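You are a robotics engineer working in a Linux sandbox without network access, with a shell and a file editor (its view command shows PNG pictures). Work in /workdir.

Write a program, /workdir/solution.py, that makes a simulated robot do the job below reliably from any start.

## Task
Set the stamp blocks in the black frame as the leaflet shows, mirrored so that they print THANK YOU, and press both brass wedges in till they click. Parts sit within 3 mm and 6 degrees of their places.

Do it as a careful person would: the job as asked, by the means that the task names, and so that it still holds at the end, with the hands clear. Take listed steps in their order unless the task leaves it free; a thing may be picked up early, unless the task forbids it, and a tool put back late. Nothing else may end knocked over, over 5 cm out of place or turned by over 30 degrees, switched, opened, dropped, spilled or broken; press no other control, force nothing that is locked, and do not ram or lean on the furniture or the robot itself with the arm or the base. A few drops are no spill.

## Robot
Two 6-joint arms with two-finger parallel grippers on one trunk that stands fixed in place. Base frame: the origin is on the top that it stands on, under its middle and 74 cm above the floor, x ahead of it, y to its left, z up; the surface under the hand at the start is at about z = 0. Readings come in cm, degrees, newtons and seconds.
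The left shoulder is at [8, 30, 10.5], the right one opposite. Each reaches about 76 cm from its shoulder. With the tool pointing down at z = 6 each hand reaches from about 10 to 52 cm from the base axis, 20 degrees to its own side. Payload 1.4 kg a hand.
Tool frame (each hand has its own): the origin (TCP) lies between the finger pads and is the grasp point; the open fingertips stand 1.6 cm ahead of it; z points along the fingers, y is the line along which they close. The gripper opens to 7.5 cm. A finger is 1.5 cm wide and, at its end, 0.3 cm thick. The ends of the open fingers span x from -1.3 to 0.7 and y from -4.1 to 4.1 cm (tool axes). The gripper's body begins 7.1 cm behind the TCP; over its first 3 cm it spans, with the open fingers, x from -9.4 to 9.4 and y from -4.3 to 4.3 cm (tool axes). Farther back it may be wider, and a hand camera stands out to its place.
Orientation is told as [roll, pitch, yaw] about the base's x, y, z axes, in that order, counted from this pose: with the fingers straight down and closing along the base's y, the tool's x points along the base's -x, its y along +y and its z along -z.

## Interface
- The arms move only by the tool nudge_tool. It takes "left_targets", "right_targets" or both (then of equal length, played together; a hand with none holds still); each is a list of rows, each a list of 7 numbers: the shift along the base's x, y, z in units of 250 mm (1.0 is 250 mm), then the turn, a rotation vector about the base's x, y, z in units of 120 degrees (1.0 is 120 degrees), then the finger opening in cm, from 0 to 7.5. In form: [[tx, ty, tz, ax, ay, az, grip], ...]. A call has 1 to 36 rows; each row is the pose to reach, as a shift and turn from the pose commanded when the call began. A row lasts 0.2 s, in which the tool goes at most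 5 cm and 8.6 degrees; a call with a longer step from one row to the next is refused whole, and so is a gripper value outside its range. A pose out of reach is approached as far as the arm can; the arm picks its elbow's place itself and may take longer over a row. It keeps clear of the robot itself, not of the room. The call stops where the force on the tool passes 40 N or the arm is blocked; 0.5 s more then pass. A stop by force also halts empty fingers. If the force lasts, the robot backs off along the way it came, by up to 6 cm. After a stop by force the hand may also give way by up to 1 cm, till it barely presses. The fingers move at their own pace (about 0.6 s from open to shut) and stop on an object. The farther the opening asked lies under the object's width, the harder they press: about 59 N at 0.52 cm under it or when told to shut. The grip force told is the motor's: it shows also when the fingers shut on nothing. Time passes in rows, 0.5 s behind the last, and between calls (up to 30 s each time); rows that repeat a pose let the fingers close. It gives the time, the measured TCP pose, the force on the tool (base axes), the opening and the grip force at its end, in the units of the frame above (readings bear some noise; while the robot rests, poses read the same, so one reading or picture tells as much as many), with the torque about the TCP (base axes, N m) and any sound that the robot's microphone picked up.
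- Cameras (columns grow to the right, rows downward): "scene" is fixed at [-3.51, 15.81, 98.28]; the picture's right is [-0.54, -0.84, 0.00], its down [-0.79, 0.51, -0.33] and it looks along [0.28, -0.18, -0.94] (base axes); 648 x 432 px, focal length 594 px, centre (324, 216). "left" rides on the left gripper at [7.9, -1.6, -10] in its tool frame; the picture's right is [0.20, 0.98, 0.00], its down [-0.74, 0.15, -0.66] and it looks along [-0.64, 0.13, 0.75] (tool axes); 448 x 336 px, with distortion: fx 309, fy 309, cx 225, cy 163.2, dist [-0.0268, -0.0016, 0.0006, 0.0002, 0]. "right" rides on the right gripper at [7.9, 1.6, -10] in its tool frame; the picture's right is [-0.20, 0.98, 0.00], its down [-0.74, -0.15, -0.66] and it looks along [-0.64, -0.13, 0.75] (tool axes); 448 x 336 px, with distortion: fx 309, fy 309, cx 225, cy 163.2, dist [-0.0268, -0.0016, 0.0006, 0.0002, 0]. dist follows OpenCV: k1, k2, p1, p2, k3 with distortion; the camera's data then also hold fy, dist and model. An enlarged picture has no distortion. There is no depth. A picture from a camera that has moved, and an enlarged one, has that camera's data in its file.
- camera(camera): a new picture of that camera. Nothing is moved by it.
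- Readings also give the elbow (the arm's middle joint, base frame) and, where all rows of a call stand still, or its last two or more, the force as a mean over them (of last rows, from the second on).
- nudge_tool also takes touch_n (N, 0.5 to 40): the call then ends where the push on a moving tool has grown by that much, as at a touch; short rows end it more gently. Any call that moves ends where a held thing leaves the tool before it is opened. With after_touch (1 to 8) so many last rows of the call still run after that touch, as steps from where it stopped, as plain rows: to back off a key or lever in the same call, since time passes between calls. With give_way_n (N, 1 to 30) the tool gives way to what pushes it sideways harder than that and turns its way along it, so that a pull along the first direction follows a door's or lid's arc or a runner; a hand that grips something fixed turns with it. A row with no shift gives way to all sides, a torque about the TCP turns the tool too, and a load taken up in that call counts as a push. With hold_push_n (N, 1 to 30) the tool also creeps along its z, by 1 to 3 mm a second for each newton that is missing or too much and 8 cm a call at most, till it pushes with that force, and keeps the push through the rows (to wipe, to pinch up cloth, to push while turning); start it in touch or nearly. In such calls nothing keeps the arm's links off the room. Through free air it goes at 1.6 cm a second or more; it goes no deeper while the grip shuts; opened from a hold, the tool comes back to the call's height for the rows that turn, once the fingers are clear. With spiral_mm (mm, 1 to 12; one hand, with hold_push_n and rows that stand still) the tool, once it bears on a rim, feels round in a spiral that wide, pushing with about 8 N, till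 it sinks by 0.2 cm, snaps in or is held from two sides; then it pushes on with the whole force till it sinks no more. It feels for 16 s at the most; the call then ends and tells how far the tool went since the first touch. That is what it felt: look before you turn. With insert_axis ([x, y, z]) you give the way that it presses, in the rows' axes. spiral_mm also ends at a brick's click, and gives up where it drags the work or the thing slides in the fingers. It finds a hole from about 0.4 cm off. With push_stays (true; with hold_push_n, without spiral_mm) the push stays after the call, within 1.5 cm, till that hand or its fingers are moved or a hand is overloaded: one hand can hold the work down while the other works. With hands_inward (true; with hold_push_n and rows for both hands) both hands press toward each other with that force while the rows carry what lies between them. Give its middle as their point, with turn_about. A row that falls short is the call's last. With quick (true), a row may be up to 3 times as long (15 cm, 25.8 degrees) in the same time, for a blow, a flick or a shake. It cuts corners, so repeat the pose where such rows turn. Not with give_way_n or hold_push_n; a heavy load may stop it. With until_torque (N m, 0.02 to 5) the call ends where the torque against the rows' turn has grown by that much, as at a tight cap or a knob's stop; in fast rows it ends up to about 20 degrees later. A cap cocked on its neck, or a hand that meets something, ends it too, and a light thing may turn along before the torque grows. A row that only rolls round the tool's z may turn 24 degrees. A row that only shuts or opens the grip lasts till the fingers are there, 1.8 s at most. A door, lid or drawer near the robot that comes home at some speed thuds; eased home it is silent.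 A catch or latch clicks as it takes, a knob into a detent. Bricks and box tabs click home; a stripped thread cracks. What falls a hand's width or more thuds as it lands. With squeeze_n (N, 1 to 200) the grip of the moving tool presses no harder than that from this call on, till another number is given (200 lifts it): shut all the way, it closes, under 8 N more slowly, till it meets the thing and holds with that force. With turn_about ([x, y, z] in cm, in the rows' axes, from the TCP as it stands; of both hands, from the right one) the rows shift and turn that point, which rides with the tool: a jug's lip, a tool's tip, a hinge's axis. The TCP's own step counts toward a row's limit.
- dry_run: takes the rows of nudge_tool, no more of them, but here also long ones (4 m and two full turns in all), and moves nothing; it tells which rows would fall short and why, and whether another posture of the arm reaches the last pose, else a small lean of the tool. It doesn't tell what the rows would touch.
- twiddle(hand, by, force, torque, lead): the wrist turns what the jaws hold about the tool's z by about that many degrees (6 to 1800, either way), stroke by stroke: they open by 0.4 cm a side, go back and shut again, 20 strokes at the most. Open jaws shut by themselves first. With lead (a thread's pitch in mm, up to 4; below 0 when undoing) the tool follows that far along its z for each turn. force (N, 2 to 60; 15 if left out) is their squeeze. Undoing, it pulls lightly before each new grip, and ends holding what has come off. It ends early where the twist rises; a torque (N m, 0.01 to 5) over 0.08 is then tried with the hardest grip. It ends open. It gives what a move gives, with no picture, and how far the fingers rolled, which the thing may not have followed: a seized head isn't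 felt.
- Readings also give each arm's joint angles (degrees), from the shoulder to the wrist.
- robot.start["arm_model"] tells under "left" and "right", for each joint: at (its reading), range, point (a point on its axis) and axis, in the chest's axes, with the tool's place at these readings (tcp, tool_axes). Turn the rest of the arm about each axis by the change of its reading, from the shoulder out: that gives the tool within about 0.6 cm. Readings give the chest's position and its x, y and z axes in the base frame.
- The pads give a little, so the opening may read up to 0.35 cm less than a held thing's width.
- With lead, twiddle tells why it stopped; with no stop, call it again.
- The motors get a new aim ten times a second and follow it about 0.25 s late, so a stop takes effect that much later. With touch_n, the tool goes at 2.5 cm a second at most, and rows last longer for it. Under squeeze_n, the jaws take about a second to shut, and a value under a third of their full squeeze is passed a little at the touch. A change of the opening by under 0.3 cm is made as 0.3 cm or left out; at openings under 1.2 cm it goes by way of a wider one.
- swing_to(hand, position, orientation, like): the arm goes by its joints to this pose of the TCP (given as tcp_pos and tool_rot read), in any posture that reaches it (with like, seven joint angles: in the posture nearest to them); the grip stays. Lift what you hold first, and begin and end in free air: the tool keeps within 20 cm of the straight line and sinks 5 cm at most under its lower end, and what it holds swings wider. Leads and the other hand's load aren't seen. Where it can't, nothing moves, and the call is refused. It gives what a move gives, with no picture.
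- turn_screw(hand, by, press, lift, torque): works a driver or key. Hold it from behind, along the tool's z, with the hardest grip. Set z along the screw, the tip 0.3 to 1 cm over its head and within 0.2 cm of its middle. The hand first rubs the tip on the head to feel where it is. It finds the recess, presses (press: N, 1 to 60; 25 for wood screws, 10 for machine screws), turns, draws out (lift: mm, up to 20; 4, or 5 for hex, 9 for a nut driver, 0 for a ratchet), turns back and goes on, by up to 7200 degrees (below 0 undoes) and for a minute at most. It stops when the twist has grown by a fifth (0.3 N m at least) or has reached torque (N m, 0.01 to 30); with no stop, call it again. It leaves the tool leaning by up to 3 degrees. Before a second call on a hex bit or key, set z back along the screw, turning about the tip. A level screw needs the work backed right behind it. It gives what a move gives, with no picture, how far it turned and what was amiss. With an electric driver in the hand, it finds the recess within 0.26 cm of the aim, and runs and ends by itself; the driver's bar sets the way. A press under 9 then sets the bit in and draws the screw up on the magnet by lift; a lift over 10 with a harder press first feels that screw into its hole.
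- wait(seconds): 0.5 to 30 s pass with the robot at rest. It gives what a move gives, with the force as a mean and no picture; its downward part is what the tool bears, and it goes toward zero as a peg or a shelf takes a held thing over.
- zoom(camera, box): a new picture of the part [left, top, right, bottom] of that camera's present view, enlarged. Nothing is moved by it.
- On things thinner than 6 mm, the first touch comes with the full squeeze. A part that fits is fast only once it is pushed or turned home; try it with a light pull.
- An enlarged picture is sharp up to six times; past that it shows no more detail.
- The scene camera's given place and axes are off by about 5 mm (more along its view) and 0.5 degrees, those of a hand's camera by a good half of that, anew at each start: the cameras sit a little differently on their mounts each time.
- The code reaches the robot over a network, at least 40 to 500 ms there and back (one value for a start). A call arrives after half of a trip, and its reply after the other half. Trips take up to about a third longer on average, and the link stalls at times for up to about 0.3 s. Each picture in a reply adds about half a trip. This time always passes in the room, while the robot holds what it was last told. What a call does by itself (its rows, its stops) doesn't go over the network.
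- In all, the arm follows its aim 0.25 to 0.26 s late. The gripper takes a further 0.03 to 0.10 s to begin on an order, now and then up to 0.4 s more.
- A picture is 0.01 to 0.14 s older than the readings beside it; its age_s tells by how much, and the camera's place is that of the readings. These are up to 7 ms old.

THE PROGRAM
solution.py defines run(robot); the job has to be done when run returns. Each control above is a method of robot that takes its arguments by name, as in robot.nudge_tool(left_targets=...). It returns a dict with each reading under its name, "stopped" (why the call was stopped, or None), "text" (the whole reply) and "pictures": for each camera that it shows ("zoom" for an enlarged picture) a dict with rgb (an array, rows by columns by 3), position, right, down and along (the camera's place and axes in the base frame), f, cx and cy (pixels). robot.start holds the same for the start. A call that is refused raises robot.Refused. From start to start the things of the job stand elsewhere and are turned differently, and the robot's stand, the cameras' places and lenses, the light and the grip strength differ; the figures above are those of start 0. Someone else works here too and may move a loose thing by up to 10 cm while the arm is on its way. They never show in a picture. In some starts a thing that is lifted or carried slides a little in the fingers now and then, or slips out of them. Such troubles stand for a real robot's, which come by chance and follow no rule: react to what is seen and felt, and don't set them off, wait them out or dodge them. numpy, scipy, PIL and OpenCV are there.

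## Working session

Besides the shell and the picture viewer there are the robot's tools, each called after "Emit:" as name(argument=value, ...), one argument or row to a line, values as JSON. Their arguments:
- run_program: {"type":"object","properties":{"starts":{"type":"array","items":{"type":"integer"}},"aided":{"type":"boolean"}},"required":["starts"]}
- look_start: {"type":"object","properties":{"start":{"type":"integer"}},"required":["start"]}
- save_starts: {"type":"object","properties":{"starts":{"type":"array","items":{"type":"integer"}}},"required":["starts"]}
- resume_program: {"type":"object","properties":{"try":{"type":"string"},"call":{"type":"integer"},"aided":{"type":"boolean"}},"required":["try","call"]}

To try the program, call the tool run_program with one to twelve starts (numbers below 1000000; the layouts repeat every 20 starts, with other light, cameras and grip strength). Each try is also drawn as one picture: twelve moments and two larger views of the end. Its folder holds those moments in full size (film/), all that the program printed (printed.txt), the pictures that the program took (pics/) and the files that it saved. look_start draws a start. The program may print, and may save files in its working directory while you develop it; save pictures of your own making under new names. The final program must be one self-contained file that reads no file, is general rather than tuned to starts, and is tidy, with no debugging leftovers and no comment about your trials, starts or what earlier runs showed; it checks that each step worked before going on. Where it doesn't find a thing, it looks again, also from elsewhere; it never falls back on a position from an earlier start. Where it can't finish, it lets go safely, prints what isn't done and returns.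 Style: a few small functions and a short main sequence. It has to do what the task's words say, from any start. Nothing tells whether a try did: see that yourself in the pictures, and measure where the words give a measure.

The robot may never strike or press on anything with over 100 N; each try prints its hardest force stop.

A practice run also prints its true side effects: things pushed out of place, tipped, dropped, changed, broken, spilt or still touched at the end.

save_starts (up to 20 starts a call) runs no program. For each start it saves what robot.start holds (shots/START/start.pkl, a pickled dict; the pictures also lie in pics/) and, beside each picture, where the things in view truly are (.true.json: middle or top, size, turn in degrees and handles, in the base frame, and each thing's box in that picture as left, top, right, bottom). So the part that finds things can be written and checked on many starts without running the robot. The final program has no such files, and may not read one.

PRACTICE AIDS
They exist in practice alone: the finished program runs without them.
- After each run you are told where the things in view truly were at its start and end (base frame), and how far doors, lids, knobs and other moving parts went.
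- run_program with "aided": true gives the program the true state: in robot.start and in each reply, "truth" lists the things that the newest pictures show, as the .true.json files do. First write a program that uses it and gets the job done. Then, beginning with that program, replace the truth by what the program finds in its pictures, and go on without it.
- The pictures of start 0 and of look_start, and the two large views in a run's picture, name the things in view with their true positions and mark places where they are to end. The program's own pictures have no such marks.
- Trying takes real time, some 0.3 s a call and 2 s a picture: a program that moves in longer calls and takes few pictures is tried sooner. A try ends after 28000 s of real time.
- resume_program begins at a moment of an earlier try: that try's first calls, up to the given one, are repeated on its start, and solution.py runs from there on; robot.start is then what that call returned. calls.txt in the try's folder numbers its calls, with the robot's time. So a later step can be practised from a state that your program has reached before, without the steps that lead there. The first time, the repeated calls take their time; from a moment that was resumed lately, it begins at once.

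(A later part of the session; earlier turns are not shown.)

```bash
cd /workdir; cat dev/src/a_head.py dev/src/f_arm.py
```

```text
"""Sets the stamp blocks and the two wedges in the frame, in the leaflet's order.

The grid on the craft mat tells where a hand's camera truly is, and so calibrates the arms as they
work. Parts are measured by fitting boxes to their edges. A planner finds the grips, with stops on
the mat where a part has to be stood up, turned round or passed to the other hand.
Lengths are in cm, angles in degrees; poses are 4 x 4 matrices, often stacked.
"""
import cv2
import numpy as np
from scipy import ndimage
from scipy.spatial.transform import Rotation

X, Y, Z = np.eye(3)
norm = np.linalg.norm
inv = np.linalg.inv


class Trouble(Exception):
    """A step did not work out."""


# ---------------------------------------------------------------- poses

def pose(place=(0, 0, 0), axes=np.eye(3)):
    place = np.asarray(place, float)
    out = np.zeros(np.broadcast_shapes(place.shape[:-1], axes.shape[:-2]) + (4, 4))
    out[..., :3, :3], out[..., :3, 3], out[..., 3, 3] = axes, place, 1
    return out


def turn(axis, degrees=1.0):
    vectors = np.radians(np.asarray(degrees, float))[..., None] * axis
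    return pose(axes=Rotation.from_rotvec(vectors.reshape(-1, 3)).as_matrix().reshape(vectors.shape + (3,)))


def stepped(frames, step):
    """The poses shifted by step[:3] and turned about their own origin by the vector step[3:]."""
    return pose(frames[..., :3, 3] + step[..., :3], (turn(step[..., 3:]) @ frames)[..., :3, :3])


def between(first, second):
    """The step that leads from the first pose to the second."""
    axes = second[..., :3, :3] @ np.swapaxes(first[..., :3, :3], -1, -2)
    vectors = Rotation.from_matrix(axes.reshape(-1, 3, 3)).as_rotvec(degrees=True)
    return np.concatenate([second[..., :3, 3] - first[..., :3, 3], vectors.reshape(axes.shape[:-1])], -1)


def apart(first, second):
    """How far two poses are apart; ten degrees count as a centimetre."""
    return norm(between(first, second) / np.repeat([1, 10], 3), axis=-1)


def carried(frames, points):
    return points @ np.swapaxes(frames[..., :3, :3], -1, -2) + frames[..., None, :3, 3]


def unit(vectors):
    return vectors / np.maximum(norm(vectors, axis=-1, keepdims=True), 1e-9)


def lattice(*values):
    return np.stack(np.meshgrid(*values, indexing='ij'), -1).reshape(-1, len(values))


# ---------------------------------------------------------------- moving and looking

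OPEN = 7.5
FRICTION = np.array([.18, .28, .26, .35, .35, .26])
CHANCE = np.random.default_rng(0)


class Arm:
    """One arm. Tool poses given to it and told by it are true ones; joint angles are as its motors read them."""

    def __init__(self, robot, name, room):
        self.robot, self.name, self.room = robot, name, room
        self.side = 1 if name == 'left' else -1
        self.foot = pose([*robot.start['arm_model'][name]['point'][0][:2], 0])
        self.command, self.lens = self.reading(robot.start), View(robot.start['pictures'][name])
        self.mount = inv(self.command) @ self.lens.pose
        self.calibration, self.doubts = Calibration(self.foot, self.mount), 0
        self.grip, self.opening, self.load, self.hold = OPEN, OPEN, None, None
        self.goal, self.retreat, self.failures = None, None, []
        self.note(self.command)

    def reading(self, reply):
        axes = Rotation.from_euler('xyz', reply[self.name + '_tool_rot'], degrees=True).as_matrix()
        return pose(reply[self.name + '_tcp_pos'], axes) @ DOWN

    def note(self, reading):
        self.joints = backward(inv(self.foot) @ reading)
        self.calibration.moved(self.joints)
        if self.load:
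            self.load.pose = self.tool @ self.hold

    @property
    def tool(self):
        return self.calibration.tool(self.joints)

    def nudge(self, commands, **options):
        """Runs through these commanded poses and gives the reply's text."""
        steps = between(self.command, np.array(commands)) / np.repeat([25, 120], 3)
        try:
            reply = self.robot.nudge_tool(**{self.name + '_targets': np.c_[steps, [self.grip] * len(steps)].tolist()}, **options)
        except self.robot.Refused:
            raise Trouble('a move was refused') from None
        halted = reply['stopped'] or 'out of reach' in reply['text']
        self.command = self.reading(reply) if halted or options else commands[-1]
        self.opening = reply[self.name + '_opening']
        self.note(self.reading(reply))
        if self.load and self.opening < .7:
            self.room.forget(self.load)
            self.load = None
            raise Trouble('the part has slipped out of the fingers')
        if halted and not options:
            raise Trouble('the hand was stopped')
        return reply['text']

        self.grip = opening
        self.nudge([self.command])

    def led(self, rows):
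        """The commands for these joint angles: each joint is led by as much as friction holds it back."""
        lead = backward(inv(self.foot) @ self.command) - self.joints
        heading, aims = np.clip(np.nan_to_num(lead) / FRICTION, -1, 1), []
        extra = np.clip(np.nan_to_num(lead) - heading * FRICTION, -FRICTION, FRICTION)
        for before, joints in zip([self.joints, *rows], rows):
            heading = np.clip(heading + (joints - before) / .08, -1, 1)
            aims.append(joints + heading * FRICTION + extra * (extra * heading > 0) * np.exp(-np.abs(joints - self.joints)))
        return self.foot @ forward(np.array(aims))[0]

    def follow(self, paths, pace):
        """Runs along paths of closely spaced joint angles, easing in and out; pace is the share of the top speed."""
        rows = []
        for path in paths:
            tools = forward(path)[0]
            steps = between(tools[:-1], tools[1:])
            way = np.r_[0, np.maximum(norm(steps[:, :3], axis=1) / 4, norm(steps[:, 3:], axis=1) / 6.5).cumsum()] / pace
            marks = way[-1] * np.sin(np.linspace(0, np.pi / 2, int(way[-1] * np.pi / 2) + 2)[1:-1]) ** 2
            rows += list(path[np.r_[np.searchsorted(way, marks), -1, -1]])
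        commands = self.led(rows)
        for piece in np.array_split(commands, len(commands) // 36 + 1):
            self.nudge(piece)

    def joints_for(self, tools):
        joints = self.calibration.joints_for(tools)
        if joint_room(joints).min() < -1:
            raise Trouble('a pose is out of reach')
        return joints

    def glide(self, tools, pace):
        """Goes in straight lines through these poses."""
        shares = np.linspace(0, 1, 60)[:, None]
        self.follow([self.joints_for(stepped(start, shares * between(start, end)))
                     for start, end in zip([self.tool, *tools], tools)], pace)

    def reach(self, tool, within):
        """Goes straight to a pose close by and corrects till it is within so many centimetres."""
        for _ in range(4):
            if apart(self.tool, tool) > within:
                self.glide([tool], .3)
        if apart(self.tool, tool) > within + .35:
            raise Trouble('something holds the hand up')

    def gaps(self, joints, opening, boxes, most):
        """How far hand and forearm keep off the boxes at these joint angles, and the hand off its own arm."""
        tools, links = forward(joints + self.calibration.state[2])
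        foot = stepped(self.foot, self.calibration.state[0])
        wrists = links[..., 3, :, :] @ turn(Y, 180 - FOREARM_BEND - joints[..., 3])
        return (np.minimum(hand_gaps(foot @ tools, opening, boxes, most), clearance(foot @ wrists, FOREARM_BALLS, boxes, most)),
                np.minimum(hand_gaps(inv(links[..., 1, :, :]) @ tools, opening, [UPPER_ARM_BOX], 3),
                           hand_gaps(tools, opening, [FOOT_LINE], 9) - 6))

    def free_air(self, joints):
        """How far the arm and its load keep off everything, and above low things, at these joint angles."""
        boxes = self.room.boxes(self, self.load) + [(pose(), (99, 99, 2))]
        gaps, own = self.gaps(joints, self.opening if self.load else OPEN, boxes, 3)
        if self.load:
            gaps = np.minimum(gaps, clearance(self.calibration.tool(joints) @ self.hold, np.array([[0, 0, 0, 1.7]]), boxes, 3))
        return np.minimum(gaps, own + 1)

    def find_way(self, joints):
        """An arc through free air to these joint angles."""
        def paths(bends, count):
            shares = np.linspace(0, 1, count)[:, None, None]
            return self.joints + shares * (joints - self.joints) + np.sin(np.pi * shares) ** .6 * bends

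        span = min(1, np.abs(joints - self.joints).max() / 25)
        need = self.free_air(np.array([self.joints, joints])) - .3
        need = np.minimum(need + span * np.c_[0:8:25j, 8:0:25j], 2.2).min(1)[:, None]
        bends = np.outer([0, 4, 8, 13], [0, -span, 0, 0, 0, 0])
        for spread in (3, 6, 12, 24, 0):
            tried = paths(bends, 25)
            spare = np.minimum(self.free_air(tried) - need, joint_room(tried) + 1).min(0).clip(None, 0)
            best = bends[spare.argmax()]
            if spare.max() == 0:
                break
            bends = best + spread * CHANCE.normal(size=(100, 6)) * np.linspace(0, 1, 100)[:, None]
        if spare.max() < -1.2:
            raise Trouble('there is no free way')
        return paths(best, 1000)[:, 0]

    def withdraw(self):
        """Comes back up from where the hand went down."""
        retreat, self.retreat = self.retreat, None
        if retreat is not None:
            self.reach(retreat, 1)

    def travel(self, joints):
        """Goes to these joint angles once the other arm is parked, with open fingers unless they hold something."""
        if self.room.busy not in (None, self):
            self.room.busy.park()
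        self.room.busy = self
        self.withdraw()
        self.grip = 0 if self.load else OPEN
        self.follow([self.find_way(joints)], 1)
        miss = between(*self.foot @ forward(np.array([joints, self.joints]))[0])
        self.command = stepped(self.command, miss * np.clip(norm(miss[:3]) / .6, .2, 1))

    def hover(self, goal, over):
        """Goes to a pose over a goal; the goal is remembered in case it fails."""
        self.goal = goal
        self.travel(self.joints_for(over))

    def park(self):
        self.travel(self.joints_for(pose([25, 39 * self.side, 10.5]) @ DOWN))
        self.room.busy = None

    def masked(self, view):
        """Marks the fingers in a picture from this hand."""
        finger = np.r_[FINGER, [(-.6, 2.2, -5.6, 1.4)]] + [0, self.opening / 2, 0, 0]
        for balls in (finger, finger * [1, -1, 1, 1], np.array([(-.8, y, z, 1.5) for y in (-6, 6) for z in (-7.5, -9)])):
            rims = (balls[:, None, :3] + (balls[:, None, 3:] + .06) * unit(lattice(*[(-1, 0, 1)] * 3))).reshape(-1, 3)
            corners = view.pixels(carried(self.tool, rims)).clip(-9999, 9999).astype(np.int32)
            cv2.fillConvexPoly(view.free, cv2.convexHull(corners), 0)
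        return view

    def picture(self, points=None):
        """A picture without distortion: of the whole view, or enlarged round these points."""
        size = self.lens.size
        box = np.r_[0, 0, size]
        if points is not None:
            self.lens.pose = self.calibration.camera(self.joints)
            pixels = self.lens.pixels(points)
            extent = size * np.clip((np.ptp(pixels, axis=0) / size).max(), 1 / 6, 1)
            corner = np.clip((pixels.min(0) + pixels.max(0) - extent) / 2, 0, size - extent)
            box = np.r_[corner, corner + extent]
        view = View(self.robot.zoom(camera=self.name, box=[int(side) for side in box])['pictures']['zoom'])
        self.note(view.pose @ inv(self.mount))
        view.pose = self.calibration.camera(self.joints)
        return self.masked(view)

    def close_up(self, place):
        across = self.calibration.camera(self.joints)[:3, :2].T
        return self.picture(place + 2.6 * np.r_[across, -across])

    def look(self):
        """A picture of the whole view, which also corrects the calibration."""
        view = self.picture()
        seen = locate_camera(view, self.room.mat, self.calibration.doubt())
        if seen is not None:
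            self.doubts = 0 if self.calibration.learn(*seen) else self.doubts + 1
            if self.doubts > 1:
                self.calibration = Calibration(self.foot, self.mount)
                self.calibration.moved(self.joints)
                self.calibration.learn(*seen)
        view.pose = self.calibration.camera(self.joints)
        return view

    def viewpoints(self):
        """Some joint readings at which the camera looks down from free air, and its poses there."""
        joints = CHANCE.uniform([-105, -25, 45, 145, -40, -112], [35, 65, 160, 215, 40, 112], (16000, 6))
        joints[:, 0] *= self.side
        joints[:, 3] -= joints[:, 1] + joints[:, 2]
        joints = joints[joint_room(joints) > 4]
        cameras = self.calibration.camera(joints)
        tips = carried(cameras @ inv(self.mount), TIP * Z[None])[:, 0]
        good = (cameras[:, 2, 2] < -.6) & (cameras[:, 2, 3] < 29) & (tips[:, 2] > 7)
        good[good] = self.free_air(joints[good]) >= 2.2
        return joints[good], cameras[good]

    def sights(self, cameras, points):
        """How well cameras at these poses would show each point, from 0 to 1."""
        self.lens.pose, self.lens.free[:] = self.calibration.camera(self.joints), 0
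        self.lens.free[25:-25, 25:-25] = 1
        local = carried(inv(cameras), points)
        distance = norm(local, axis=-1)
        steep = (cameras[:, None, 2, 3] - points[:, 2]) / distance
        return self.masked(self.lens).shows(carried(self.lens.pose, local)) * (distance < 36) * ((steep - .4) * 5).clip(0, 1)
```

```bash
cd /workdir; cat dev/src/i_work.py dev/src/j_main.py dev/dbg.py dev/x_dbg.py
```

```text
# ---------------------------------------------------------------- handling

def locate(arms, name):
    """The loose part of this name that was seen last, or else one that has to be stood up before it can be read."""
    room = arms[0].room

    def loose(wanted):
        return [part for part in room.parts[::-1] if part.name == wanted and not part.seated]

    for part in loose(None) if not loose(name) else []:
        examine(arms, part)
    if not loose(name):
        survey(arms, lambda: loose(name), room.lost_at)
    for part in loose(name) + loose(None):
        examine(arms, part)
        if part in loose(name) + loose(None):
            return part
    raise Trouble('it was not found')


def plan_grip(arms, part, slot):
    """Hovers over a part till a close look bears out the plan; gives the arm and the tool pose for the grip."""
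    looked = None
    for _ in range(5):
        arm, tool = choose_grip(arms, part, slot)
        if looked is arm and apart(arm.tool, backed_off(tool)) < 1.4:
            return arm, tool
        arm.hover(tool, backed_off(tool))
        scan(arm)
        looked = arm
        if measure(arm, part.place, part) is not part:
            arm.room.forget(part)
            raise Trouble('the part is not where it was')
        if part.name not in (slot.name, None):
            raise Trouble('this is another block')
    raise Trouble('the part cannot be made out')


def take(arms, part, slot):
    """Grips a part, checks that by the finger opening and lifts it. Gives the arm."""
    arm, tool = plan_grip(arms, part, slot)
    planned = inv(tool) @ part.pose
    size = width(part.shape, inv(planned))
    arm.goal, arm.retreat = tool, backed_off(tool)
    arm.set_grip(size + PLAY)
    arm.reach(backed_off(tool, 2), .25)
    arm.reach(tool, .12)
    arm.hold = stepped(planned, between(planned, inv(arm.tool) @ part.pose) * [1, 0, 1, 0, 1, 0])
    arm.set_grip(0)
    if not -.45 < arm.opening - size < .2:
        arm.set_grip(size + PLAY)
        raise Trouble('the fingers did not close on the part')
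    arm.load = part
    arm.withdraw()
    return arm


def see_load(arm):
    """Measures how the part sits between the fingers, where it may have slid."""
    part, view, tool = arm.load, arm.close_up(arm.load.place), arm.tool
    axes = np.kron(np.eye(2), tool[:3, :3])
    spread = axes @ np.diag([.2, .08, .2, 1, 5, 1]) ** 2 @ axes.T
    slides = lattice([0], [0], [0, -.35, -.7], [0, -12, 12])
    fits = [fit(view, part.shape, stepped(part.pose, np.r_[slide[:3], slide[3] * tool[:3, 1]]), spread) for slide in slides]
    found, support, _ = fits[np.argmax([support - .15 * slide.any() for slide, (_, support, _) in zip(slides, fits)])]
    arm.hold = inv(tool) @ found
    return [entry[1] for entry in fits]


def release(arm):
    part, arm.load, arm.retreat = arm.load, None, backed_off(arm.tool)
    arm.set_grip(width(part.shape, inv(arm.hold)) + PLAY)
    arm.withdraw()


def put_down(arm, stop):
    """Sets the part in the hand down at a stop and looks at it there."""
    part = arm.load
    arm.hover(stop @ inv(arm.hold), backed_off(stop @ inv(arm.hold)))
    scan(arm)
    see_load(arm)
    tool = stop @ inv(arm.hold)
    if np.isinf(strain(arm, part, stop, inv(arm.hold)[None])) or min(box_gap(stop[:3, 3], *box) for box in arm.room.solids(part)) < 1.8:
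        raise Trouble('the part cannot be set down there')
    arm.retreat = backed_off(tool)
    arm.reach(pose(.7 * Z) @ tool, .3)
    arm.reach(pose(-.03 * Z) @ tool, .1)
    release(arm)
    part.seen_from = part.seen_from[:0]
    measure(arm, part.place, part)


def insert(arms, arm, slot):
    """Lowers the part in the hand into its channel, one edge first, and slides it up to its neighbour."""
    part = arm.load
    twin = part.twins[seating_strain(arm, part, slot, inv(arm.hold)[None]).argmin()]
    gap = .45 if part.shape is BLOCK else 0

    def tool(along, across, up, roll=0):
        return slot.pose @ pose([along, across, up]) @ turn(X, roll) @ twin @ inv(arm.hold)

    arm.hover(tool(0, 0, 0), tool(gap, 0, 3.8))
    measure_frame(arms, arm)
    see_load(arm)
    if np.isinf(seating_strain(arm, part, slot, inv(arm.hold)[None]).min()):
        raise Trouble('the part has slid in the fingers')
    arm.retreat = tool(gap, 0, 3.8)
    arm.reach(tool(gap, .2, 3, 7), .25)
    arm.reach(tool(gap, .2, 1.45, 7), .12)
    arm.glide([tool(gap, .2, .6, 7), tool(gap, -.45, .45, 7), tool(gap, -.1, -.15), tool(gap, 0, 0)], .12)
    if part.place[2] - slot.pose[2, 3] > .5:
        raise Trouble('the part did not go into the channel')
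    if part.shape is BLOCK:
        arm.glide([tool(-.4, 0, .05), tool(0, 0, .05)], .12)
    release(arm)
    part.pose = slot.pose @ twin


def check_seat(arm, part, slot):
    """Looks whether a part that was just let go sits in its slot, the right way round."""
    view, hiders = arm.close_up(part.place), arm.room.solids(but=part)
    found, support, share = fit(view, part.shape, part.pose, np.diag([.15, .15, .1, 4, 4, 4]) ** 2, .25, hiders)
    miss = apart(part.pose, found)
    part.seen_at(view, found, hiders)
    part.seated = True
    part.pose = slot.pose @ part.twins[apart(slot.pose @ part.twins, part.pose).argmin()]
    return found, support, share, miss


def press(arms, slot):
    """Pushes a wedge down with the shut fingertips, harder each time, till it clicks."""
    wedge = min(arms[0].room.parts, key=lambda part: norm(part.place - slot.pose[:3, 3]))
    tips = pose([.15, 0, WEDGE.half[2]]) @ turn(Z, np.arange(0, 360, 90)) @ DOWN @ pose([-.07, 0, -TIP])
    costs = np.array([strain(arm, wedge, pose(Z) @ slot.pose, tips) + .3 * (arm is not arm.room.busy) for arm in arms])
    side, best = np.unravel_index(costs.argmin(), costs.shape)
    arm = arms[side]
    arm.hover(pose(Z) @ slot.pose @ tips[best], pose(3 * Z) @ slot.pose @ tips[best])
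    measure_frame(arms, arm)
    arm.retreat = pose(3 * Z) @ slot.pose @ tips[best]
    arm.set_grip(0)
    for force in (8, 14, 20, 25, 30):
        arm.reach(pose(.5 * Z) @ slot.pose @ tips[best], .1)
        if 'click' in arm.nudge([arm.command] * 20, hold_push_n=force):
            return arm.withdraw()
    print('no click')
    arm.withdraw()


def advance(arms, slot):
    """Takes the part for a slot one step on: into the slot or to a stop. Tells whether it is in."""
    arm = next((arm for arm in arms if arm.load), None) or take(arms, locate(arms, slot.name), slot)
    part, stop = arm.load, choose_place(arms, arm, slot)
    if stop is not None:
        put_down(arm, stop)
        return False
    insert(arms, arm, slot)
    check_seat(arm, part, slot)
    return True


def keep_trying(arms, step, slot):
    """Repeats a step till it is done; a goal at which it fails is shunned from then on."""
    for _ in range(12):
        for arm in arms:
            arm.goal = None
        try:
            if step(arms, slot) is not False:
                return
        except Trouble as trouble:
            print(f'{slot.name}: {trouble}')
            for arm in arms:
                arm.failures += [] if arm.goal is None else [arm.goal]
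    raise Trouble(f'the {slot.name} could not be set')


def get_bearings(arms):
    room = arms[0].room
    for arm in arms:
        arm.park()
    room.views.append(View(arms[0].robot.camera(camera='scene')['pictures']['scene']))
    survey(arms, lambda: False)
    room.find_frame()
    room.find_leaflet()


def clear_away(arms):
    """Sets down whatever is still held and takes the hands away."""
    for arm in sorted(arms, key=lambda arm: arm is not arm.room.busy):
        for _ in range(3):
            try:
                if arm.load:
                    frames = stops(arm.room, arm.load)
                    put_down(arm, frames[strain(arm, arm.load, frames, inv(arm.hold)[None]).argmin()])
                if arm is arm.room.busy:
                    arm.park()
            except Trouble:
                arm.failures += [] if arm.goal is None else [arm.goal]


def run(robot):
    room = Room(find_mat(View(robot.start['pictures']['scene'])))
    arms = [Arm(robot, name, room) for name in ('left', 'right')]
    slots = [Slot(room, row, index) for row, index in np.ndindex(2, 6)]
    try:
        get_bearings(arms)
        while slots:
            keep_trying(arms, advance, slots[0])
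            if slots[0].name == 'wedge':
                keep_trying(arms, press, slots[0])
            slots.pop(0)
    except Trouble as trouble:
        print(f'Not done: {", ".join(slot.name for slot in slots)} ({trouble})')
    clear_away(arms)
# development logging only: wraps the solution's functions (exec'd into its namespace)
import time as _t, pickle as _p, functools as _f, traceback as _tb
np.set_printoptions(precision=2, suppress=True, linewidth=220)
_S = dict(t=0, depth=0, truth=None, W=None, n=0, room=None, zooms=[], calls=0)
def _log(*a):
    with open('dbg.txt', 'a') as f: print('%4d %5.0f' % (_S['calls'], _S['t']), ' ' * _S['depth'], *a, file=f)
class _Robot:
    def __init__(s, r): s.r = r; s.start = r.start; s.Refused = r.Refused
    def __getattr__(s, n):
        def call(**k):
            x = getattr(s.r, n)(**k); _S['t'] = x.get('time_s', _S['t']); _S['calls'] += 1
            if x.get('truth') is not None and x.get('pictures'): _S['truth'] = x['truth']
            if x.get('stopped'): _log('STOPPED', x['stopped'])
            if n == 'nudge_tool':
                _S['reply'] = x
                for line in x['text'].splitlines():
                    if line and not line.startswith(('left_', 'right_', 'chest', 'time_s', 'left joints', 'right joints', 'truth', 'stopped')): _log('TEXT', line[:300])
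            return x
        return call
def _true(frame, name=('block', 'wedge')):
    if not _S['truth'] or _S['W'] is None: return ''
    T = [t for t in _S['truth'] if any(n in t['name'] for n in name)]
    if not T: return 'no truth'
    P = carried(_S['W'], np.array([t['centre'] for t in T], float)); i = norm(P - frame[:3, 3], axis=1).argmin(); t = T[i]
    F = inv(_S['W']) @ frame; c = F[:3, 3] + (.1 * F[:3, 2] if 'wedge' not in t['name'] else 0)
    return 'err %s yaw %.0f/%s tilt %.0f/%s' % (c - t['centre'], np.degrees(np.arctan2(F[1, 0], F[0, 0])), t['yaw'], np.degrees(np.arccos(F[2, 2].clip(-1, 1))), t['tilt'])
def _save(view, items, tag):
    im = view.rgb.copy()
    for shape, T in items:
        p, h, w = shape.edges(T, view.eye)
        for a, b in zip(view.pixels((p - h * .5)[w > 0]), view.pixels((p + h * .5)[w > 0])):
            cv2.line(im, tuple(int(x) for x in (a * 16).clip(-1e5, 1e5)), tuple(int(x) for x in (b * 16).clip(-1e5, 1e5)), (255, 0, 0), 1, cv2.LINE_AA, 4)
    im[cv2.morphologyEx(view.free, cv2.MORPH_GRADIENT, np.ones((2, 2))) > 0] = (0, 160, 0)
    cv2.putText(im, '%d %s' % (_S['calls'], tag), (4, 16), 0, .5, (255, 255, 255), 1)
    cv2.imwrite('d%04d_%s.jpg' % (_S['calls'], tag.split()[0]), im[..., ::-1])
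def _keep(kind, view, **k):
    with open('views.pkl', 'ab') as f:
        _p.dump(dict(kind=kind, call=_S['calls'], f=view.focal, c=view.centre, pose=view.pose, free=np.packbits(view.free), truth=_S['truth'], W=_S['W'],
                     png=cv2.imencode('.png', view.rgb)[1], **k), f)
def _wrap(owner, name, before=None, after=None):
    g = globals(); fn = getattr(owner, name) if owner else g.get(name)
    if fn is None: return
    @_f.wraps(fn)
    def w(*a, **k):
        if before: before(*a, **k); _S['depth'] += 1
        try: r = fn(*a, **k)
        except Trouble as e:
            if not getattr(e, 'told', 0): e.told = 1; _log('TROUBLE in', name, e)
            raise
        finally:
            if before: _S['depth'] -= 1
        if after: after(r, *a, **k)
        return r
    setattr(owner, name, w) if owner else g.__setitem__(name, w)
def _ln(T): return 'lean %.0f' % (np.degrees(np.arccos(-T[2, 2].clip(-1, 1))) * np.sign(-T[2, 0]))
def _pt(p): return None if p is None else '%s%s %s up%s ev%s' % (p.name, '' if p.sure else '?', p.place, p.pose[2, :3].round(1), p.evidence.max(1))
def _a_pic(r, *a, **k): _S['view'] = r
_wrap(Arm, 'picture', None, _a_pic)
def _a_find(r, view, room, place, hiders, known=None):
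    _S['found'] = r; _save(view, [(r[2], r[3])], 'm %.2f %.2f' % r[:2]); _keep('find', view, place=place, hiders=hiders, mat=room.mat, frame=room.frame, known=known and (known.shape is WEDGE, known.pose))
_wrap(None, 'find_part', None, _a_find)
_wrap(None, 'measure', None, lambda r, arm, place, known=None: _log('measure', 'known' if known else 'new', 'm %.2f sh %.2f' % _S['found'][:2], _pt(r) or place, _true(_S['found'][3])))
def _a_look(r, arm):
    d = np.trace(arm.calibration.doubt()[:3, :3]) ** .5
    if d > .5 or arm.doubts: _log('look', arm.name, 'doubt %.2f' % d, 'doubts', arm.doubts)
_wrap(Arm, 'look', None, _a_look)
for _n in ('survey', 'examine', 'put_down', 'clear_away', 'inspect'):
    _wrap(None, _n, lambda *a, _n=_n, **k: _log(_n, *[_pt(x) for x in a if isinstance(x, Part)]))
_wrap(None, 'keep_trying', lambda arms, step, slot: _log('====', step.__name__, slot.name, 'cpu %.0f' % _t.process_time()))
_wrap(None, 'advance', lambda *a: _S.pop('slot', 0))
_wrap(None, 'take', lambda arms, part, slot: _log('take', _pt(part)), lambda r, *a: _log('taken', r.name, 'opening', r.opening))
_wrap(None, 'choose_grip', None, lambda r, arms, part, slot: _log('grip', r[0].name, _ln(r[1]), 'pad', carried(inv(part.pose) @ r[1], np.array([[.07, 0, 1.1]]))[0], 'axis', np.abs((inv(part.pose) @ r[1])[:3, 1]).argmax(), r[0].calibration.joints_for(r[1]).round()))
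_wrap(None, 'choose_place', None, lambda r, arms, arm, slot: _log('place', 'slot' if r is None else (r[:3, 3], r[2, :3].round(), _ln(r @ inv(arm.hold)))))
def _b_seat(arms, arm, slot): _S['slot'] = slot; _log('insert', arm.name, _ln(slot.pose @ inv(arm.hold)))
_wrap(None, 'insert', _b_seat, lambda r, *a: _S.pop('slot', 0))
def _b_press(arms, slot): _S['slot'] = slot; _log('press')
_wrap(None, 'press', _b_press, lambda r, *a: _S.pop('slot', 0))
def _b_check(arm, part, slot): _S['exp'] = part.pose
def _a_check(r, arm, part, slot):
    if isinstance(r, tuple):
        _log('check', 'sup %.2f sh %.2f miss %.2f' % r[1:], between(pose(), inv(_S['exp']) @ r[0]), _pt(part), 'TRUE', _true(slot.pose)); _save(_S['view'], [(part.shape, r[0])], 'check')
    else: _log('check', _pt(part), 'TRUE', _true(slot.pose))
    _keep('check', _S['view'], expect=_S['exp'], hiders=arm.room.solids(part), wedge=part.shape is WEDGE, name=slot.name)
_wrap(None, 'check_seat', _b_check, _a_check)
def _b_load(arm): _S['hold'] = arm.hold
def _a_load(r, arm):
    _log('see_load', np.array(r) if r else '', 'change', between(_S['hold'], arm.hold), _true(arm.tool @ arm.hold)); _save(_S['view'], [(arm.load.shape, arm.tool @ arm.hold)], 'load')
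    _keep('load', _S['view'], tool=arm.tool, hold=_S['hold'], wedge=arm.load.shape is WEDGE, name=arm.load.name, opening=arm.opening)
_wrap(None, 'see_load', _b_load, _a_load)
def _b_frame(arms, arm): _S['frame'] = arm.room.frame
def _a_frame(r, arms, arm):
    view = _S['view']
    _log('frame', 'sup %.2f sh %.2f' % fit(view, FRAME, arm.room.frame, np.diag([.5, .5, .02, .1, .1, 3]) ** 2, .4, arm.room.solids(FRAME))[1:], between(_S['frame'], arm.room.frame)[[0, 1, 5]], _true(arm.room.frame, ('frame',))); _save(view, [(FRAME, arm.room.frame)], 'frame')
    _keep('frame', view, frame=_S['frame'], hiders=arm.room.solids(FRAME))
_wrap(None, 'measure_frame', _b_frame, _a_frame)
def _a_nudge(r, arm, commands, **k):
    if 'slot' in _S and (arm.retreat is not None or k):
        s = _S['slot'].pose; L = inv(s) @ (arm.load.pose if arm.load else arm.tool @ pose([.07, 0, TIP]))
        L = L @ FLIPS[1] if L[0, 0] < 0 else L
        _log('at' if arm.load else 'tip', between(pose(), L) if arm.load else L[:3, 3], 'F', (np.array(_S['reply'][arm.name + '_contact_force']) @ s[:3, :3]).round(1), len(commands), k or '')
_wrap(Arm, 'nudge', None, _a_nudge)
def _b_reach(arm, tool, within): _S['c0'] = _S['calls']
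def _a_reach(r, arm, tool, within):
    if within <= .12 and 'slot' not in _S: _log('reach', _S['calls'] - _S['c0'], between(arm.tool, tool))
_wrap(Arm, 'reach', _b_reach, _a_reach)
_run = run
def run(robot):
    r = _Robot(robot); tr = robot.start.get('truth')
    if tr:
        mc = [t for t in tr if t['name'] == 'craft mat'][0]['centre']
        _S['W'] = find_mat(View(robot.start['pictures']['scene'])) @ inv(pose([mc[0], mc[1], .6]) @ turn(Z, -90))
    try: _run(r)
    except Exception: _log(_tb.format_exc()); raise
    _log('end cpu %.0f' % _t.process_time())


exec(open('/workdir/dev/dbg.py').read())
```

```bash
cd /workdir; cat dev/src/e_room.py dev/src/g_scan.py dev/src/h_plan.py
```

```text
# ---------------------------------------------------------------- what is in the way

LEAFLET_LEAN = 34
TIP = 1.6


def finger_balls():
    balls = []
    for z in (1.42, .95, .4, -.3, -1.2, -2.4, -4.2):
        radius = np.interp(z, (-5.5, -1, 0, TIP), (1.5, .55, .37, .16))
        back = np.interp(z, (-5.5, -2.9, 0, TIP), (-9, -4.6, -2, -.55))
        balls += [(x, radius + .04 * (TIP - z), z, radius) for x in np.linspace(back + 1.3 * radius, .7 - radius, 3)]
    return np.array(balls)


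FINGER = finger_balls()
PALM = np.array([(x, y, -7.7, 1.6) for x in (-8.2, -4.4, -.7) for y in (-3.2, 0, 3.2)]
                + [(-4.4, 0, -11.5, 3.4), (-4.4, 0, -17, 4.8), (4, 0, -11.7, 2), (8.7, 1.2, -11, 2), (8.7, -1.2, -11, 2)])
UPPER_ARM_BOX, FOOT_LINE = (pose([.4, 0, 13]), (2.7, 3.1, 17.4)), (pose(), (0, 7, 0))
FOREARM_BALLS = np.array([(0, 0, 0, 4.5), (0, 0, -7, 4), (0, 0, -14, 4)])


def box_gap(points, frame, half):
    beyond = np.abs((points - frame[:3, 3]) @ frame[:3, :3]) - half
    return norm(beyond.clip(0), axis=-1) + beyond.max(-1).clip(None, 0)


def clearance(tools, balls, boxes, most):
    """The least gap between the balls at each tool pose and any box, up to most."""
    centres, radii = carried(tools, balls[:, :3]), balls[:, 3]
    gaps = np.full(tools.shape[:-2], float(most))
    middles, reach = centres.mean(-2), (norm(balls[:, :3] - balls[:, :3].mean(0), axis=1) + radii).max()
    for frame, half in boxes:
        near = box_gap(middles, frame, half) < reach + gaps
        gaps[near] = np.minimum(gaps[near], (box_gap(centres[near], frame, half) - radii).min(-1))
    return gaps


def hand_gaps(tools, opening, boxes, most):
    """The same for both fingers and for the rest of the hand, which is given more room."""
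    fingers = [clearance(tools @ pose(np.multiply.outer(opening / 2 * side, Y)), FINGER * [1, side, 1, 1], boxes, most) for side in (1, -1)]
    return np.min(fingers + [clearance(tools, PALM, boxes, most + .3) - .3], 0)


class Room:
    """What is known of the table: the mat, the frame, the leaflet and the parts."""

    def __init__(self, mat):
        self.mat, self.frame, self.leaflet = mat, None, None
        self.parts, self.views = [], []
        self.busy, self.lost_at = None, None

    def boxes(self, arm, but=None):
        """Everything that this arm has to keep off, as poses and half sizes."""
        table = [(pose(-9 * Z), (99, 99, 9)), (self.mat @ pose(-MAT[2] * Z), MAT), (pose([30, 60 * arm.side, 0]), (60, 5, 90))]
        trunk = [(pose(), (3.8, 5, 90)), (pose(), (6, 6, 3))]
        other_arm = [(pose([18, -36 * arm.side, 0]), (20, 11, 50)), (pose([6, -30 * arm.side, 0]), (6, 8.5, 20))]
        foot, width = (self.mat @ pose([0, MAT[1], -MAT[2]]), 60) if self.leaflet is None else (self.leaflet, 23)
        leaflet = [(foot @ turn(X, -LEAFLET_LEAN) @ pose([0, 5, 14]), (width, 5, 19))]
        return table + trunk + other_arm + leaflet + self.solids(but)

    def solids(self, but=None):
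        """The parts and the frame as boxes."""
        frame = [] if self.frame is None or but is FRAME else [(self.frame, FRAME.half)]
        return frame + [(part.pose, part.shape.half) for part in self.parts if part is not but]

    def forget(self, part):
        self.parts, self.lost_at = [other for other in self.parts if other is not part], part.place

    def colours(self, points):
        """How blue, how warm and how colourless the pictures so far show these points."""
        total = sum(sample(np.dstack(view.colours()).astype(np.float32), view.pixels(points)) for view in self.views)
        return total / (total.sum(-1, keepdims=True) + .1)

    def find_frame(self):
        """The frame's middle, with x along the rows toward the brass marks."""
        top = MAT[2] + 2 * FRAME.half[2]
        pattern = [(0, 0, *FRAME.half[:2], 2), (0, 0, *FRAME.half[:2] + 2, -1)]
        found = self.mat @ pose((top - MAT[2]) * Z)
        for reach, turns in (((22, 22), np.arange(-90, 90, 6)), ((10, 9), np.arange(-4, 4.1))):
            found = find_pattern(lambda points: self.colours(points) @ [-1, -1, 1], pattern, found, reach, turns)
        marks = self.colours(carried(found @ FLIPS[:2], lattice((5.2, 5.5, 5.8), CHANNEL_Y, [0])))[..., 1].sum(1)
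        self.move_frame(found @ FLIPS[marks.argmax()] @ pose(-FRAME.half[2] * Z))

    def move_frame(self, frame):
        for part in self.parts:
            part.pose = frame @ inv(self.frame) @ part.pose if part.seated else part.pose
        self.frame = frame

    def find_leaflet(self):
        """The middle of the leaflet's foot, with x along it."""
        pattern = [(0, 3, 21, 3, 1), (0, -2, 21, 2, -1), (24, 1, 3, 2, -1), (-24, 1, 3, 2, -1)]
        self.leaflet = find_pattern(lambda points: self.colours(points) @ [-1, -1, 1], pattern,
                                    self.mat @ pose([0, MAT[1] + 7, -MAT[2]]), (50, 20), np.arange(-30, 31, 2))
        self.parts = [part for part in self.parts if self.on_table(part.place)]

    def on_table(self, place):
        """Whether a part may lie there, rather than be one of those drawn on the leaflet."""
        along, behind, _ = (99, 0, 0) if self.leaflet is None else carried(inv(self.leaflet), place[None])[0]
        return place[0] < 56 and (abs(along) > 24 or behind < -.5)

    def height(self, points):
        """Of the table, the mat, the frame or a channel's floor under these points."""
        def over(frame, half):
            return (np.abs(carried(inv(frame), points)[..., :2]) < half[:2]).all(-1)

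        if self.frame is None:
            return MAT[2] * over(self.mat, MAT)
        channels = sum(over(self.frame @ pose(y * Y), CHANNEL) for y in CHANNEL_Y)
        return MAT[2] * over(self.mat, MAT) + FRAME.half[2] * (2 * over(self.frame, FRAME.half) - channels)


# ---------------------------------------------------------------- finding the parts

CELLS = lattice(np.arange(4, 54, 2.), np.arange(-40, 41, 2.), [.5])


def measure(arm, place, known=None):
    """Looks closely at a place and gives the part there, brought up to date, or None."""
    room, view = arm.room, arm.close_up(place)
    hiders = room.solids(but=known)
    merit, share, shape, found = find_part(view, room, place, hiders, known)
    there = [part for part in room.parts if norm(part.place - found[:3, 3]) < 1.2 or part is known]
    if merit < .55 or share < (.3 if known else .65) or any(part.seated for part in there) or not room.on_table(found[:3, 3]):
        return None
    part = next((part for part in there if part.shape is shape), None) or Part(shape, found)
    part.seen_at(view, found, hiders)
    stale = there + [other for other in room.parts if shape is BLOCK and part.name and other.name == part.name and not other.seated]
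    room.parts = [other for other in room.parts if other not in stale] + [part]
    return part


def scan(arm):
    """Looks round from where the hand is, notes new parts and looks again at doubtful ones.

    Gives the picture, or None if the camera's pose is too unsure for that.
    """
    view = arm.look()
    if np.trace(arm.calibration.doubt()[:3, :3]) > .5 ** 2:
        return None
    for part in [part for part in arm.room.parts if not (part.sure or part.seated or part is arm.load)]:
        if part in arm.room.parts and arm.sights(view.pose[None], part.place[None]) * part.novelty(view.eye[None]) > .25:
            measure(arm, part.place, part)
    for place in spots(view, arm.room):
        measure(arm, place)
    return view


def survey(arms, done, near=None):
    """Looks over the table with both hands, first near a place if one is given, until done() or all is seen."""
    room = arms[0].room
    wanted = np.ones(len(CELLS)) if near is None else .3 + 4 * (norm(CELLS - near, axis=1) < 13)
    on_mat = room.height(CELLS) > 0
    for arm in sorted(arms, key=lambda arm: arm is not room.busy):
        own = (CELLS[:, 1] * arm.side > -1) | (arm is not room.busy)
        for _ in range(11):
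            joints, cameras = arm.viewpoints()
            sights = arm.sights(cameras, CELLS)
            gains, grid = sights @ (wanted * own), sights @ on_mat
            settled_in = np.trace(arm.calibration.covariance[12:18, 12:18]) < 1.5
            best = (gains * (np.clip(grid / 20, .6, 1) if settled_in else np.clip(grid / 60, .1, 1))
                    / (1 + np.abs(joints - arm.joints).max(1) / 200)).argmax()
            if done() or gains[best] < 8:
                break
            arm.travel(joints[best])
            view = scan(arm)
            if view is not None:
                room.views.append(view)
                bare = sample(np.float32(~view.colours()[2]), view.pixels(CELLS))
                wanted *= 1 - arm.sights(view.pose[None], CELLS)[0] * (.6 + .4 * bare)


def look_at(arms, place, worth):
    """Brings a hand's camera to where it shows a place well; worth rates the camera's places."""
    options = []
    for arm in arms:
        joints, cameras = arm.viewpoints()
        eyes = cameras[:, :3, 3]
        merits = (arm.sights(cameras, place + lattice(*[(-1.5, 1.5)] * 2, [0])).min(1) * worth(eyes) / (15 + norm(eyes - place, axis=1))
                  / (1 + np.abs(joints - arm.joints).max(1) / 300) * (1 if arm is arm.room.busy else .7))
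        options.append((merits.max(), arm, joints[merits.argmax()]))
    _, arm, joints = max(options, key=lambda option: option[0])
    arm.travel(joints)
    return arm


def examine(arms, part):
    """Looks at a doubtful part from up to three new sides; forgets it if it isn't there."""
    room, misses = arms[0].room, 0
    for _ in range(3):
        if part.sure or part not in room.parts:
            return
        arm = look_at(arms, part.place, part.novelty)
        arm.look()
        if measure(arm, part.place, part) is None:
            misses += 1
            part.seen_from = np.r_[part.seen_from, unit(carried(inv(part.pose), arm.calibration.camera(arm.joints)[None, :3, 3]))]
            if misses > 1:
                room.forget(part)


def measure_frame(arms, arm):
    """Corrects the frame's pose by a picture from this hand; seeks it anew if it isn't there."""
    room, view = arm.room, arm.look()
    found, support, share = fit(view, FRAME, room.frame, np.diag([.5, .5, .02, .1, .1, 3]) ** 2, .4, room.solids(but=FRAME))
    if share < .2:
        raise Trouble('the frame cannot be seen from here')
    if support < -5 * share:
        room.views = []
        survey(arms, lambda: False, room.frame[:3, 3])
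        room.find_frame()
        raise Trouble('the frame is not where it was')
    room.move_frame(stepped(room.frame, between(room.frame, found) * [1, 1, 0, 0, 0, 1]))


# ---------------------------------------------------------------- planning grips and stops

HOVER = 4.0
PLAY = 1.1
STOP_COST = 2.5


class Slot:
    """The place of one part in the frame."""

    def __init__(self, room, row, index):
        self.room, self.name = room, ROWS[row][index]
        x, half = 1.6 * index - CHANNEL[0], (WEDGE if self.name == 'wedge' else BLOCK).half
        self.local = pose([x + half[0] + .012 * index, CHANNEL_Y[row], half[2]])

    @property
    def pose(self):
        return self.room.frame @ self.local

    def takes(self, part):
        return part.sure and part.name == self.name


def grips(shape):
    """Tool poses in a part's axes, and what each costs for the little that its pads cover."""
    closings = np.array([turn(Z, 0), turn(Z, 180), turn(Z, 90), turn(Z, -90), turn(X, 90), turn(X, -90)])
    leans = np.r_[0:360:15, 37.5:360:90, 52.5:360:90]
    axes = (closings[:, None] @ turn(Y, leans) @ DOWN).reshape(-1, 4, 4)
    middles = np.clip(-np.multiply.outer([0, .6, 1.3], axes[:, :3, 2]), .32 - shape.half, shape.half - .32)
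    tools = (pose(middles) @ axes @ pose([-.07, 0, .5 - TIP])).reshape(-1, 4, 4)
    x, z = lattice(np.arange(-3, .7, .1), np.arange(-1.5, TIP, .1)).T
    pad = np.c_[x, 0 * x, z][x > -.55 - .9 * (TIP - z)]
    covered = (np.abs(carried(tools, pad)) < shape.half).all(-1).sum(1) * .01
    return tools[covered > .6], 1 / covered[covered > .6]


GRIPS = {shape: grips(shape) for shape in (BLOCK, WEDGE)}


def width(shape, grip):
    return 2 * np.abs(grip[..., :3, 1]) @ shape.half


def backed_off(tools, distance=HOVER):
    return pose(distance * unit(Z - tools[..., :3, 2])) @ tools


def strain(arm, part, frames, grip, more_boxes=()):
    """What it costs to hold a part at these poses by these grips; infinite where that can't be done."""
    tools, least = frames @ grip, .12 if len(grip) > 1 else -.1
    lean = np.degrees(np.arccos(np.clip(-tools[..., 2, 2], -1, 1)))
    cost, ok = (lean / 45) ** 2, lean < 56
    for failure in arm.failures:
        cost += 2 * (norm(tools[..., :3, 3] - failure[:3, 3], axis=-1) < 1.5) * ((tools * failure)[..., :3, :3].sum((-1, -2)) > 2.9)
    if ok.any():
        joints = arm.calibration.joints_for(np.array([tools[ok], backed_off(tools[ok])]), rough=True)
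        room_left = joint_room(joints).min(0)
        cost[ok] += 4 * (1 - room_left.clip(0, 18) / 18) ** 2
        ok[ok] = room_left > 3
    if ok.any():
        opening = np.broadcast_to(width(part.shape, grip) + PLAY, ok.shape)[ok]
        gaps, own = arm.gaps(joints[0, room_left > 3], opening, arm.room.boxes(arm, part) + list(more_boxes), .5)
        cost[ok] += .08 / gaps.clip(.05) + 2 * (1 - own / 3) ** 2
        ok[ok] = (gaps > least) & (own > -.5)
    return np.where(ok, cost, np.inf)


def seating_strain(arm, part, slot, grip):
    """The same for a part in its slot, flipped as each of its twins; the fingers must not touch its neighbour."""
    neighbours = [(other.pose, other.shape.half + [-.15, .9, 0]) for other in arm.room.parts
                  if other.seated and norm(other.place - slot.pose[:3, 3]) < 2.5]
    return np.where(np.abs(grip[:, 1, 1]) > .9, 1.5 * strain(arm, part, slot.pose @ part.twins[:, None], grip, neighbours), np.inf)


def stops(room, part):
    """Poses on free spots of the mat: upright or, for a part that isn't, also lying."""
    places = carried(room.mat, lattice(np.arange(-20, 20.1, 2), np.arange(-9, 9.1, 2), [1.2]))
    gaps = np.min([box_gap(places, *box) for box in room.solids(part)], 0)
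    merits, chosen = gaps.clip(0, 4.5) - norm(places - (room.frame[:3, 3] + part.place) / 2, axis=1) / 20, []
    for _ in range(7):
        chosen.append(places[merits.argmax()])
        merits[norm(places - chosen[-1], axis=1) < 7] -= 3
    rests = [pose()] + ([turn(X, 90), turn(X, -90), turn(Y, 90), turn(Y, -90)] if part.pose[2, 2] < .8 else [])
    frames = (pose(np.array(chosen))[:, None, None] @ turn(Z, np.arange(0, 360, 30))[:, None] @ np.array(rests)).reshape(-1, 4, 4)
    frames[:, 2, 3] = MAT[2] + np.abs(frames[:, 2, :3]) @ part.shape.half
    return frames


def onward(arms, part, slot, frames):
    """What it costs to get a part into its slot by way of a stop: from each of these, and held by each arm and grip."""
    tools, weakness = GRIPS[part.shape]
    table = np.array([strain(arm, part, frames[:, None], tools) for arm in arms])
    direct, held = np.array([seating_strain(arm, part, slot, tools).min(0) for arm in arms]), np.inf
    for _ in range(4):
        resting = STOP_COST + (table + (weakness + np.minimum(direct, held))[:, None]).min((0, 2))
        held = (table + resting[:, None]).min(1)
    return resting, held


def choose_grip(arms, part, slot):
    """The arm and the tool pose with which to take a part for the cheapest way to its slot."""
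    tools, weakness = GRIPS[part.shape]
    here = np.array([weakness + strain(arm, part, part.pose, tools)
                     + norm(between(arm.tool, backed_off(part.pose @ tools)) / np.repeat([5, 30], 3), axis=1).clip(0, .6)
                     for arm in arms])
    rest = np.array([seating_strain(arm, part, slot, tools).min(0) + (0 if slot.takes(part) else np.inf) for arm in arms])
    if (here + rest).min() > here.min() + STOP_COST + 1:
        rest = np.minimum(rest, onward(arms, part, slot, stops(arms[0].room, part))[1])
    side, best = np.unravel_index((here + rest).argmin(), here.shape)
    if np.isinf((here + rest).min()):
        raise Trouble('there is no room for the fingers')
    return arms[side], part.pose @ tools[best]


def choose_place(arms, arm, slot):
    """The stop at which to set down the part in the hand, or None if it can go straight to its slot."""
    part, grip = arm.load, inv(arm.hold)[None]
    direct = seating_strain(arm, part, slot, grip)[:, 0] + (0 if slot.takes(part) else np.inf)
    if direct.min() > STOP_COST + 1:
        frames = stops(arm.room, part)
        total = strain(arm, part, frames, grip) + onward(arms, part, slot, frames)[0].clip(0, 99)
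        if total.min() < direct.min():
            return frames[total.argmin()]
    if np.isinf(direct.min()):
        raise Trouble('the part cannot be set down')
    return None
```

```bash
cd /workdir; wc -l runs/015_*/dbg.txt; grep -h TEXT runs/015_*/dbg.txt | sed 's/^ *[0-9]* *[0-9]* *//' | sed 's/[0-9.-]\+/N/g' | sort | uniq -c | sort -rn | head -30; grep -n -A40 -m1 "insert" runs/015_start0/dbg.txt | cut -c1-200
```

```text
   292 runs/015_start0/dbg.txt
   366 runs/015_start1/dbg.txt
   503 runs/015_start10/dbg.txt
   336 runs/015_start11/dbg.txt
   210 runs/015_start12/dbg.txt
   333 runs/015_start3/dbg.txt
   598 runs/015_start4/dbg.txt
   319 runs/015_start5/dbg.txt
   348 runs/015_start6/dbg.txt
   259 runs/015_start7/dbg.txt
   233 runs/015_start8/dbg.txt
   310 runs/015_start9/dbg.txt
  4107 total
     84 TEXT stops so far: N, the hardest at N N
      4 TEXT right hand out of reach, approached as far as the arm can: row N (row N: the arm would meet the robot's body; short by N cm and N degrees)
      4 TEXT heard: snap
      2 TEXT heard: pop
35:  78   150    insert left lean 15
36-  80   153     frame sup 5.33 sh 0.69 [-0.    0.05 -0.04] err [-0.    0.05  0.  ] yaw -90/-90.0 tilt 0/0
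37-  81   153     see_load [0.85 0.79 0.68 0.76 0.88 0.68 0.7  0.76 0.38] change [ 0.18 -0.03  0.03  0.04  1.73  0.04] err [-0.02 -0.06  0.  ] yaw -90/-90.0 tilt 2/1
38-  82   157      at [ 0.3   0.06  2.95  7.05  0.18 -0.28] F [0.2 0.4 1.3] 8 
39-  83   158      at [0.3  0.17 1.45 7.16 0.1  0.12] F [-0.1  0.4  1.1] 3 
40-  84   159      at [0.28 0.12 1.33 6.88 0.28 0.04] F [-1.3 -0.6 -1.1] 2 
41-  85   160      at [ 0.39  0.17  1.4   6.87 -0.03 -0.04] F [2.8 2.8 1. ] 2 
42-  86   166     at [ 0.27 -0.02  0.02  0.04  0.04 -0.19] F [-1.7 -0.6 -0.3] 26 
43-  87   169     at [-0.   -0.07  0.07  0.2  -0.02  0.04] F [-1.7 -0.5  0.5] 7 
44-  88   170     tip [-0.17 -0.03  0.5 ] F [-1.5 -0.7  0. ] 1 
45-  90   172    check sup 0.50 sh 0.61 miss 0.22 [-0.04  0.09 -0.01 -1.    1.61  0.67] K [27.9  2.   2.8] up[0. 0. 1.] ev[5.95 0.48 0.   0.  ] TRUE err [-0.05  0.1   0.  ] yaw -90/-90.0 tilt 0/0
46-  90   172  ==== advance N cpu 20
47-  90   172    examine N [33.9   1.34  1.8 ] up[0. 0. 1.] ev[4.24 3.63 0.   0.  ]
48-  90   172    take N [33.9   1.34  1.8 ] up[0. 0. 1.] ev[4.24 3.63 0.   0.  ]
49-  90   172     grip left lean 0 pad [0.  0.  0.6] axis 1 [-50.  37.  75.  67.   2. -36.]
50-  93   174     measure known m 3.10 sh 1.00 N [33.89  1.37  1.8 ] up[ 0. -0.  1.] ev[6.05 5.45 0.   0.  ] err [ 0.04 -0.03  0.  ] yaw -87/-87.0 tilt 0/0
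51-  93   174     grip left lean 0 pad [-0.  -0.   0.6] axis 1 [-50.  37.  75.  67.   2. -36.]
52-  96   180     reach 1 [0.04 0.02 0.   0.1  0.08 0.09]
53-  98   183    taken left opening 1.89
54-  98   183    place slot
55-  98   183    insert left lean 0
56- 100   185     frame sup 4.03 sh 0.58 [ 0.   -0.03 -0.13] err [-0.    0.02  0.  ] yaw -90/-90.0 tilt 0/0
57- 101   185     see_load [1.09 0.83 0.64 0.7  0.74 1.05 0.75 0.78 0.35] change [ 0.02 -0.04  0.05  0.19  3.6  -0.04] err [ 0.04 -0.09 -0.01] yaw -90/-90.0 tilt 4/0
58- 102   188      at [ 0.35  0.16  2.89  6.94  0.07 -0.22] F [ 1.5  1.6 -0.6] 8 
59- 103   190      at [0.33 0.12 1.47 7.45 0.03 0.1 ] F [-0.3 -0.3  0.2] 3 
60- 104   191      at [ 0.26  0.11  1.37  6.77  0.37 -0.19] F [-1.1 -1.4 -0.4] 2 
61- 105   192      at [ 0.46  0.23  1.36  7.07 -0.05  0.09] F [-2.2 -1.2  0.9] 2 
62- 106   198     at [ 0.39 -0.03  0.01  0.39  0.18 -0.24] F [-1.1  0.4 -1.3] 26 
63- 107   200     at [ 0.05 -0.16  0.12 -0.31 -0.23 -0.17] F [-2.6 -0.5 -0.4] 7 
64- 108   201     tip [ 0.1  -0.12  0.27] F [-2.1 -1.   0. ] 1 
65- 110   203    check sup 0.43 sh 0.50 miss 0.10 [-0.03 -0.03 -0.   -0.05  0.32 -0.86] N [27.91  0.36  2.8 ] up[0. 0. 1.] ev[5.02 4.56 0.   0.  ] TRUE err [0.06 0.16 0.  ] yaw -90/-90.0 tilt 0/0
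66- 110   203  ==== advance A cpu 21
67- 110   203    examine A [ 43.1  -21.16   1.2 ] up[-0.  0.  1.] ev[2.69 1.36 0.   0.  ]
68- 110   203    take A [ 43.1  -21.16   1.2 ] up[-0.  0.  1.] ev[2.69 1.36 0.   0.  ]
69- 110   203     grip right lean 15 pad [ 0.34 -0.    0.88] axis 1 [ 15.  24.  96.  49.  -9. -42.]
70- 114   212     measure known m 2.32 sh 1.00 A [ 43.11 -21.11   1.2 ] up[-0.  0.  1.] ev[4.8  2.67 0.   0.  ] err [ 0.06 -0.01 -0.  ] yaw 150/151.0 tilt 0/0
71- 114   212     grip right lean 15 pad [0.34 0.   0.88] axis 1 [ 15.  24.  96.  49.  -9. -42.]
72- 119   221     reach 3 [ 0.04 -0.05  0.04 -0.21 -0.25 -0.09]
73- 121   224    taken right opening 1.89
74- 121   224    place slot
75- 121   224    insert right lean 15
```

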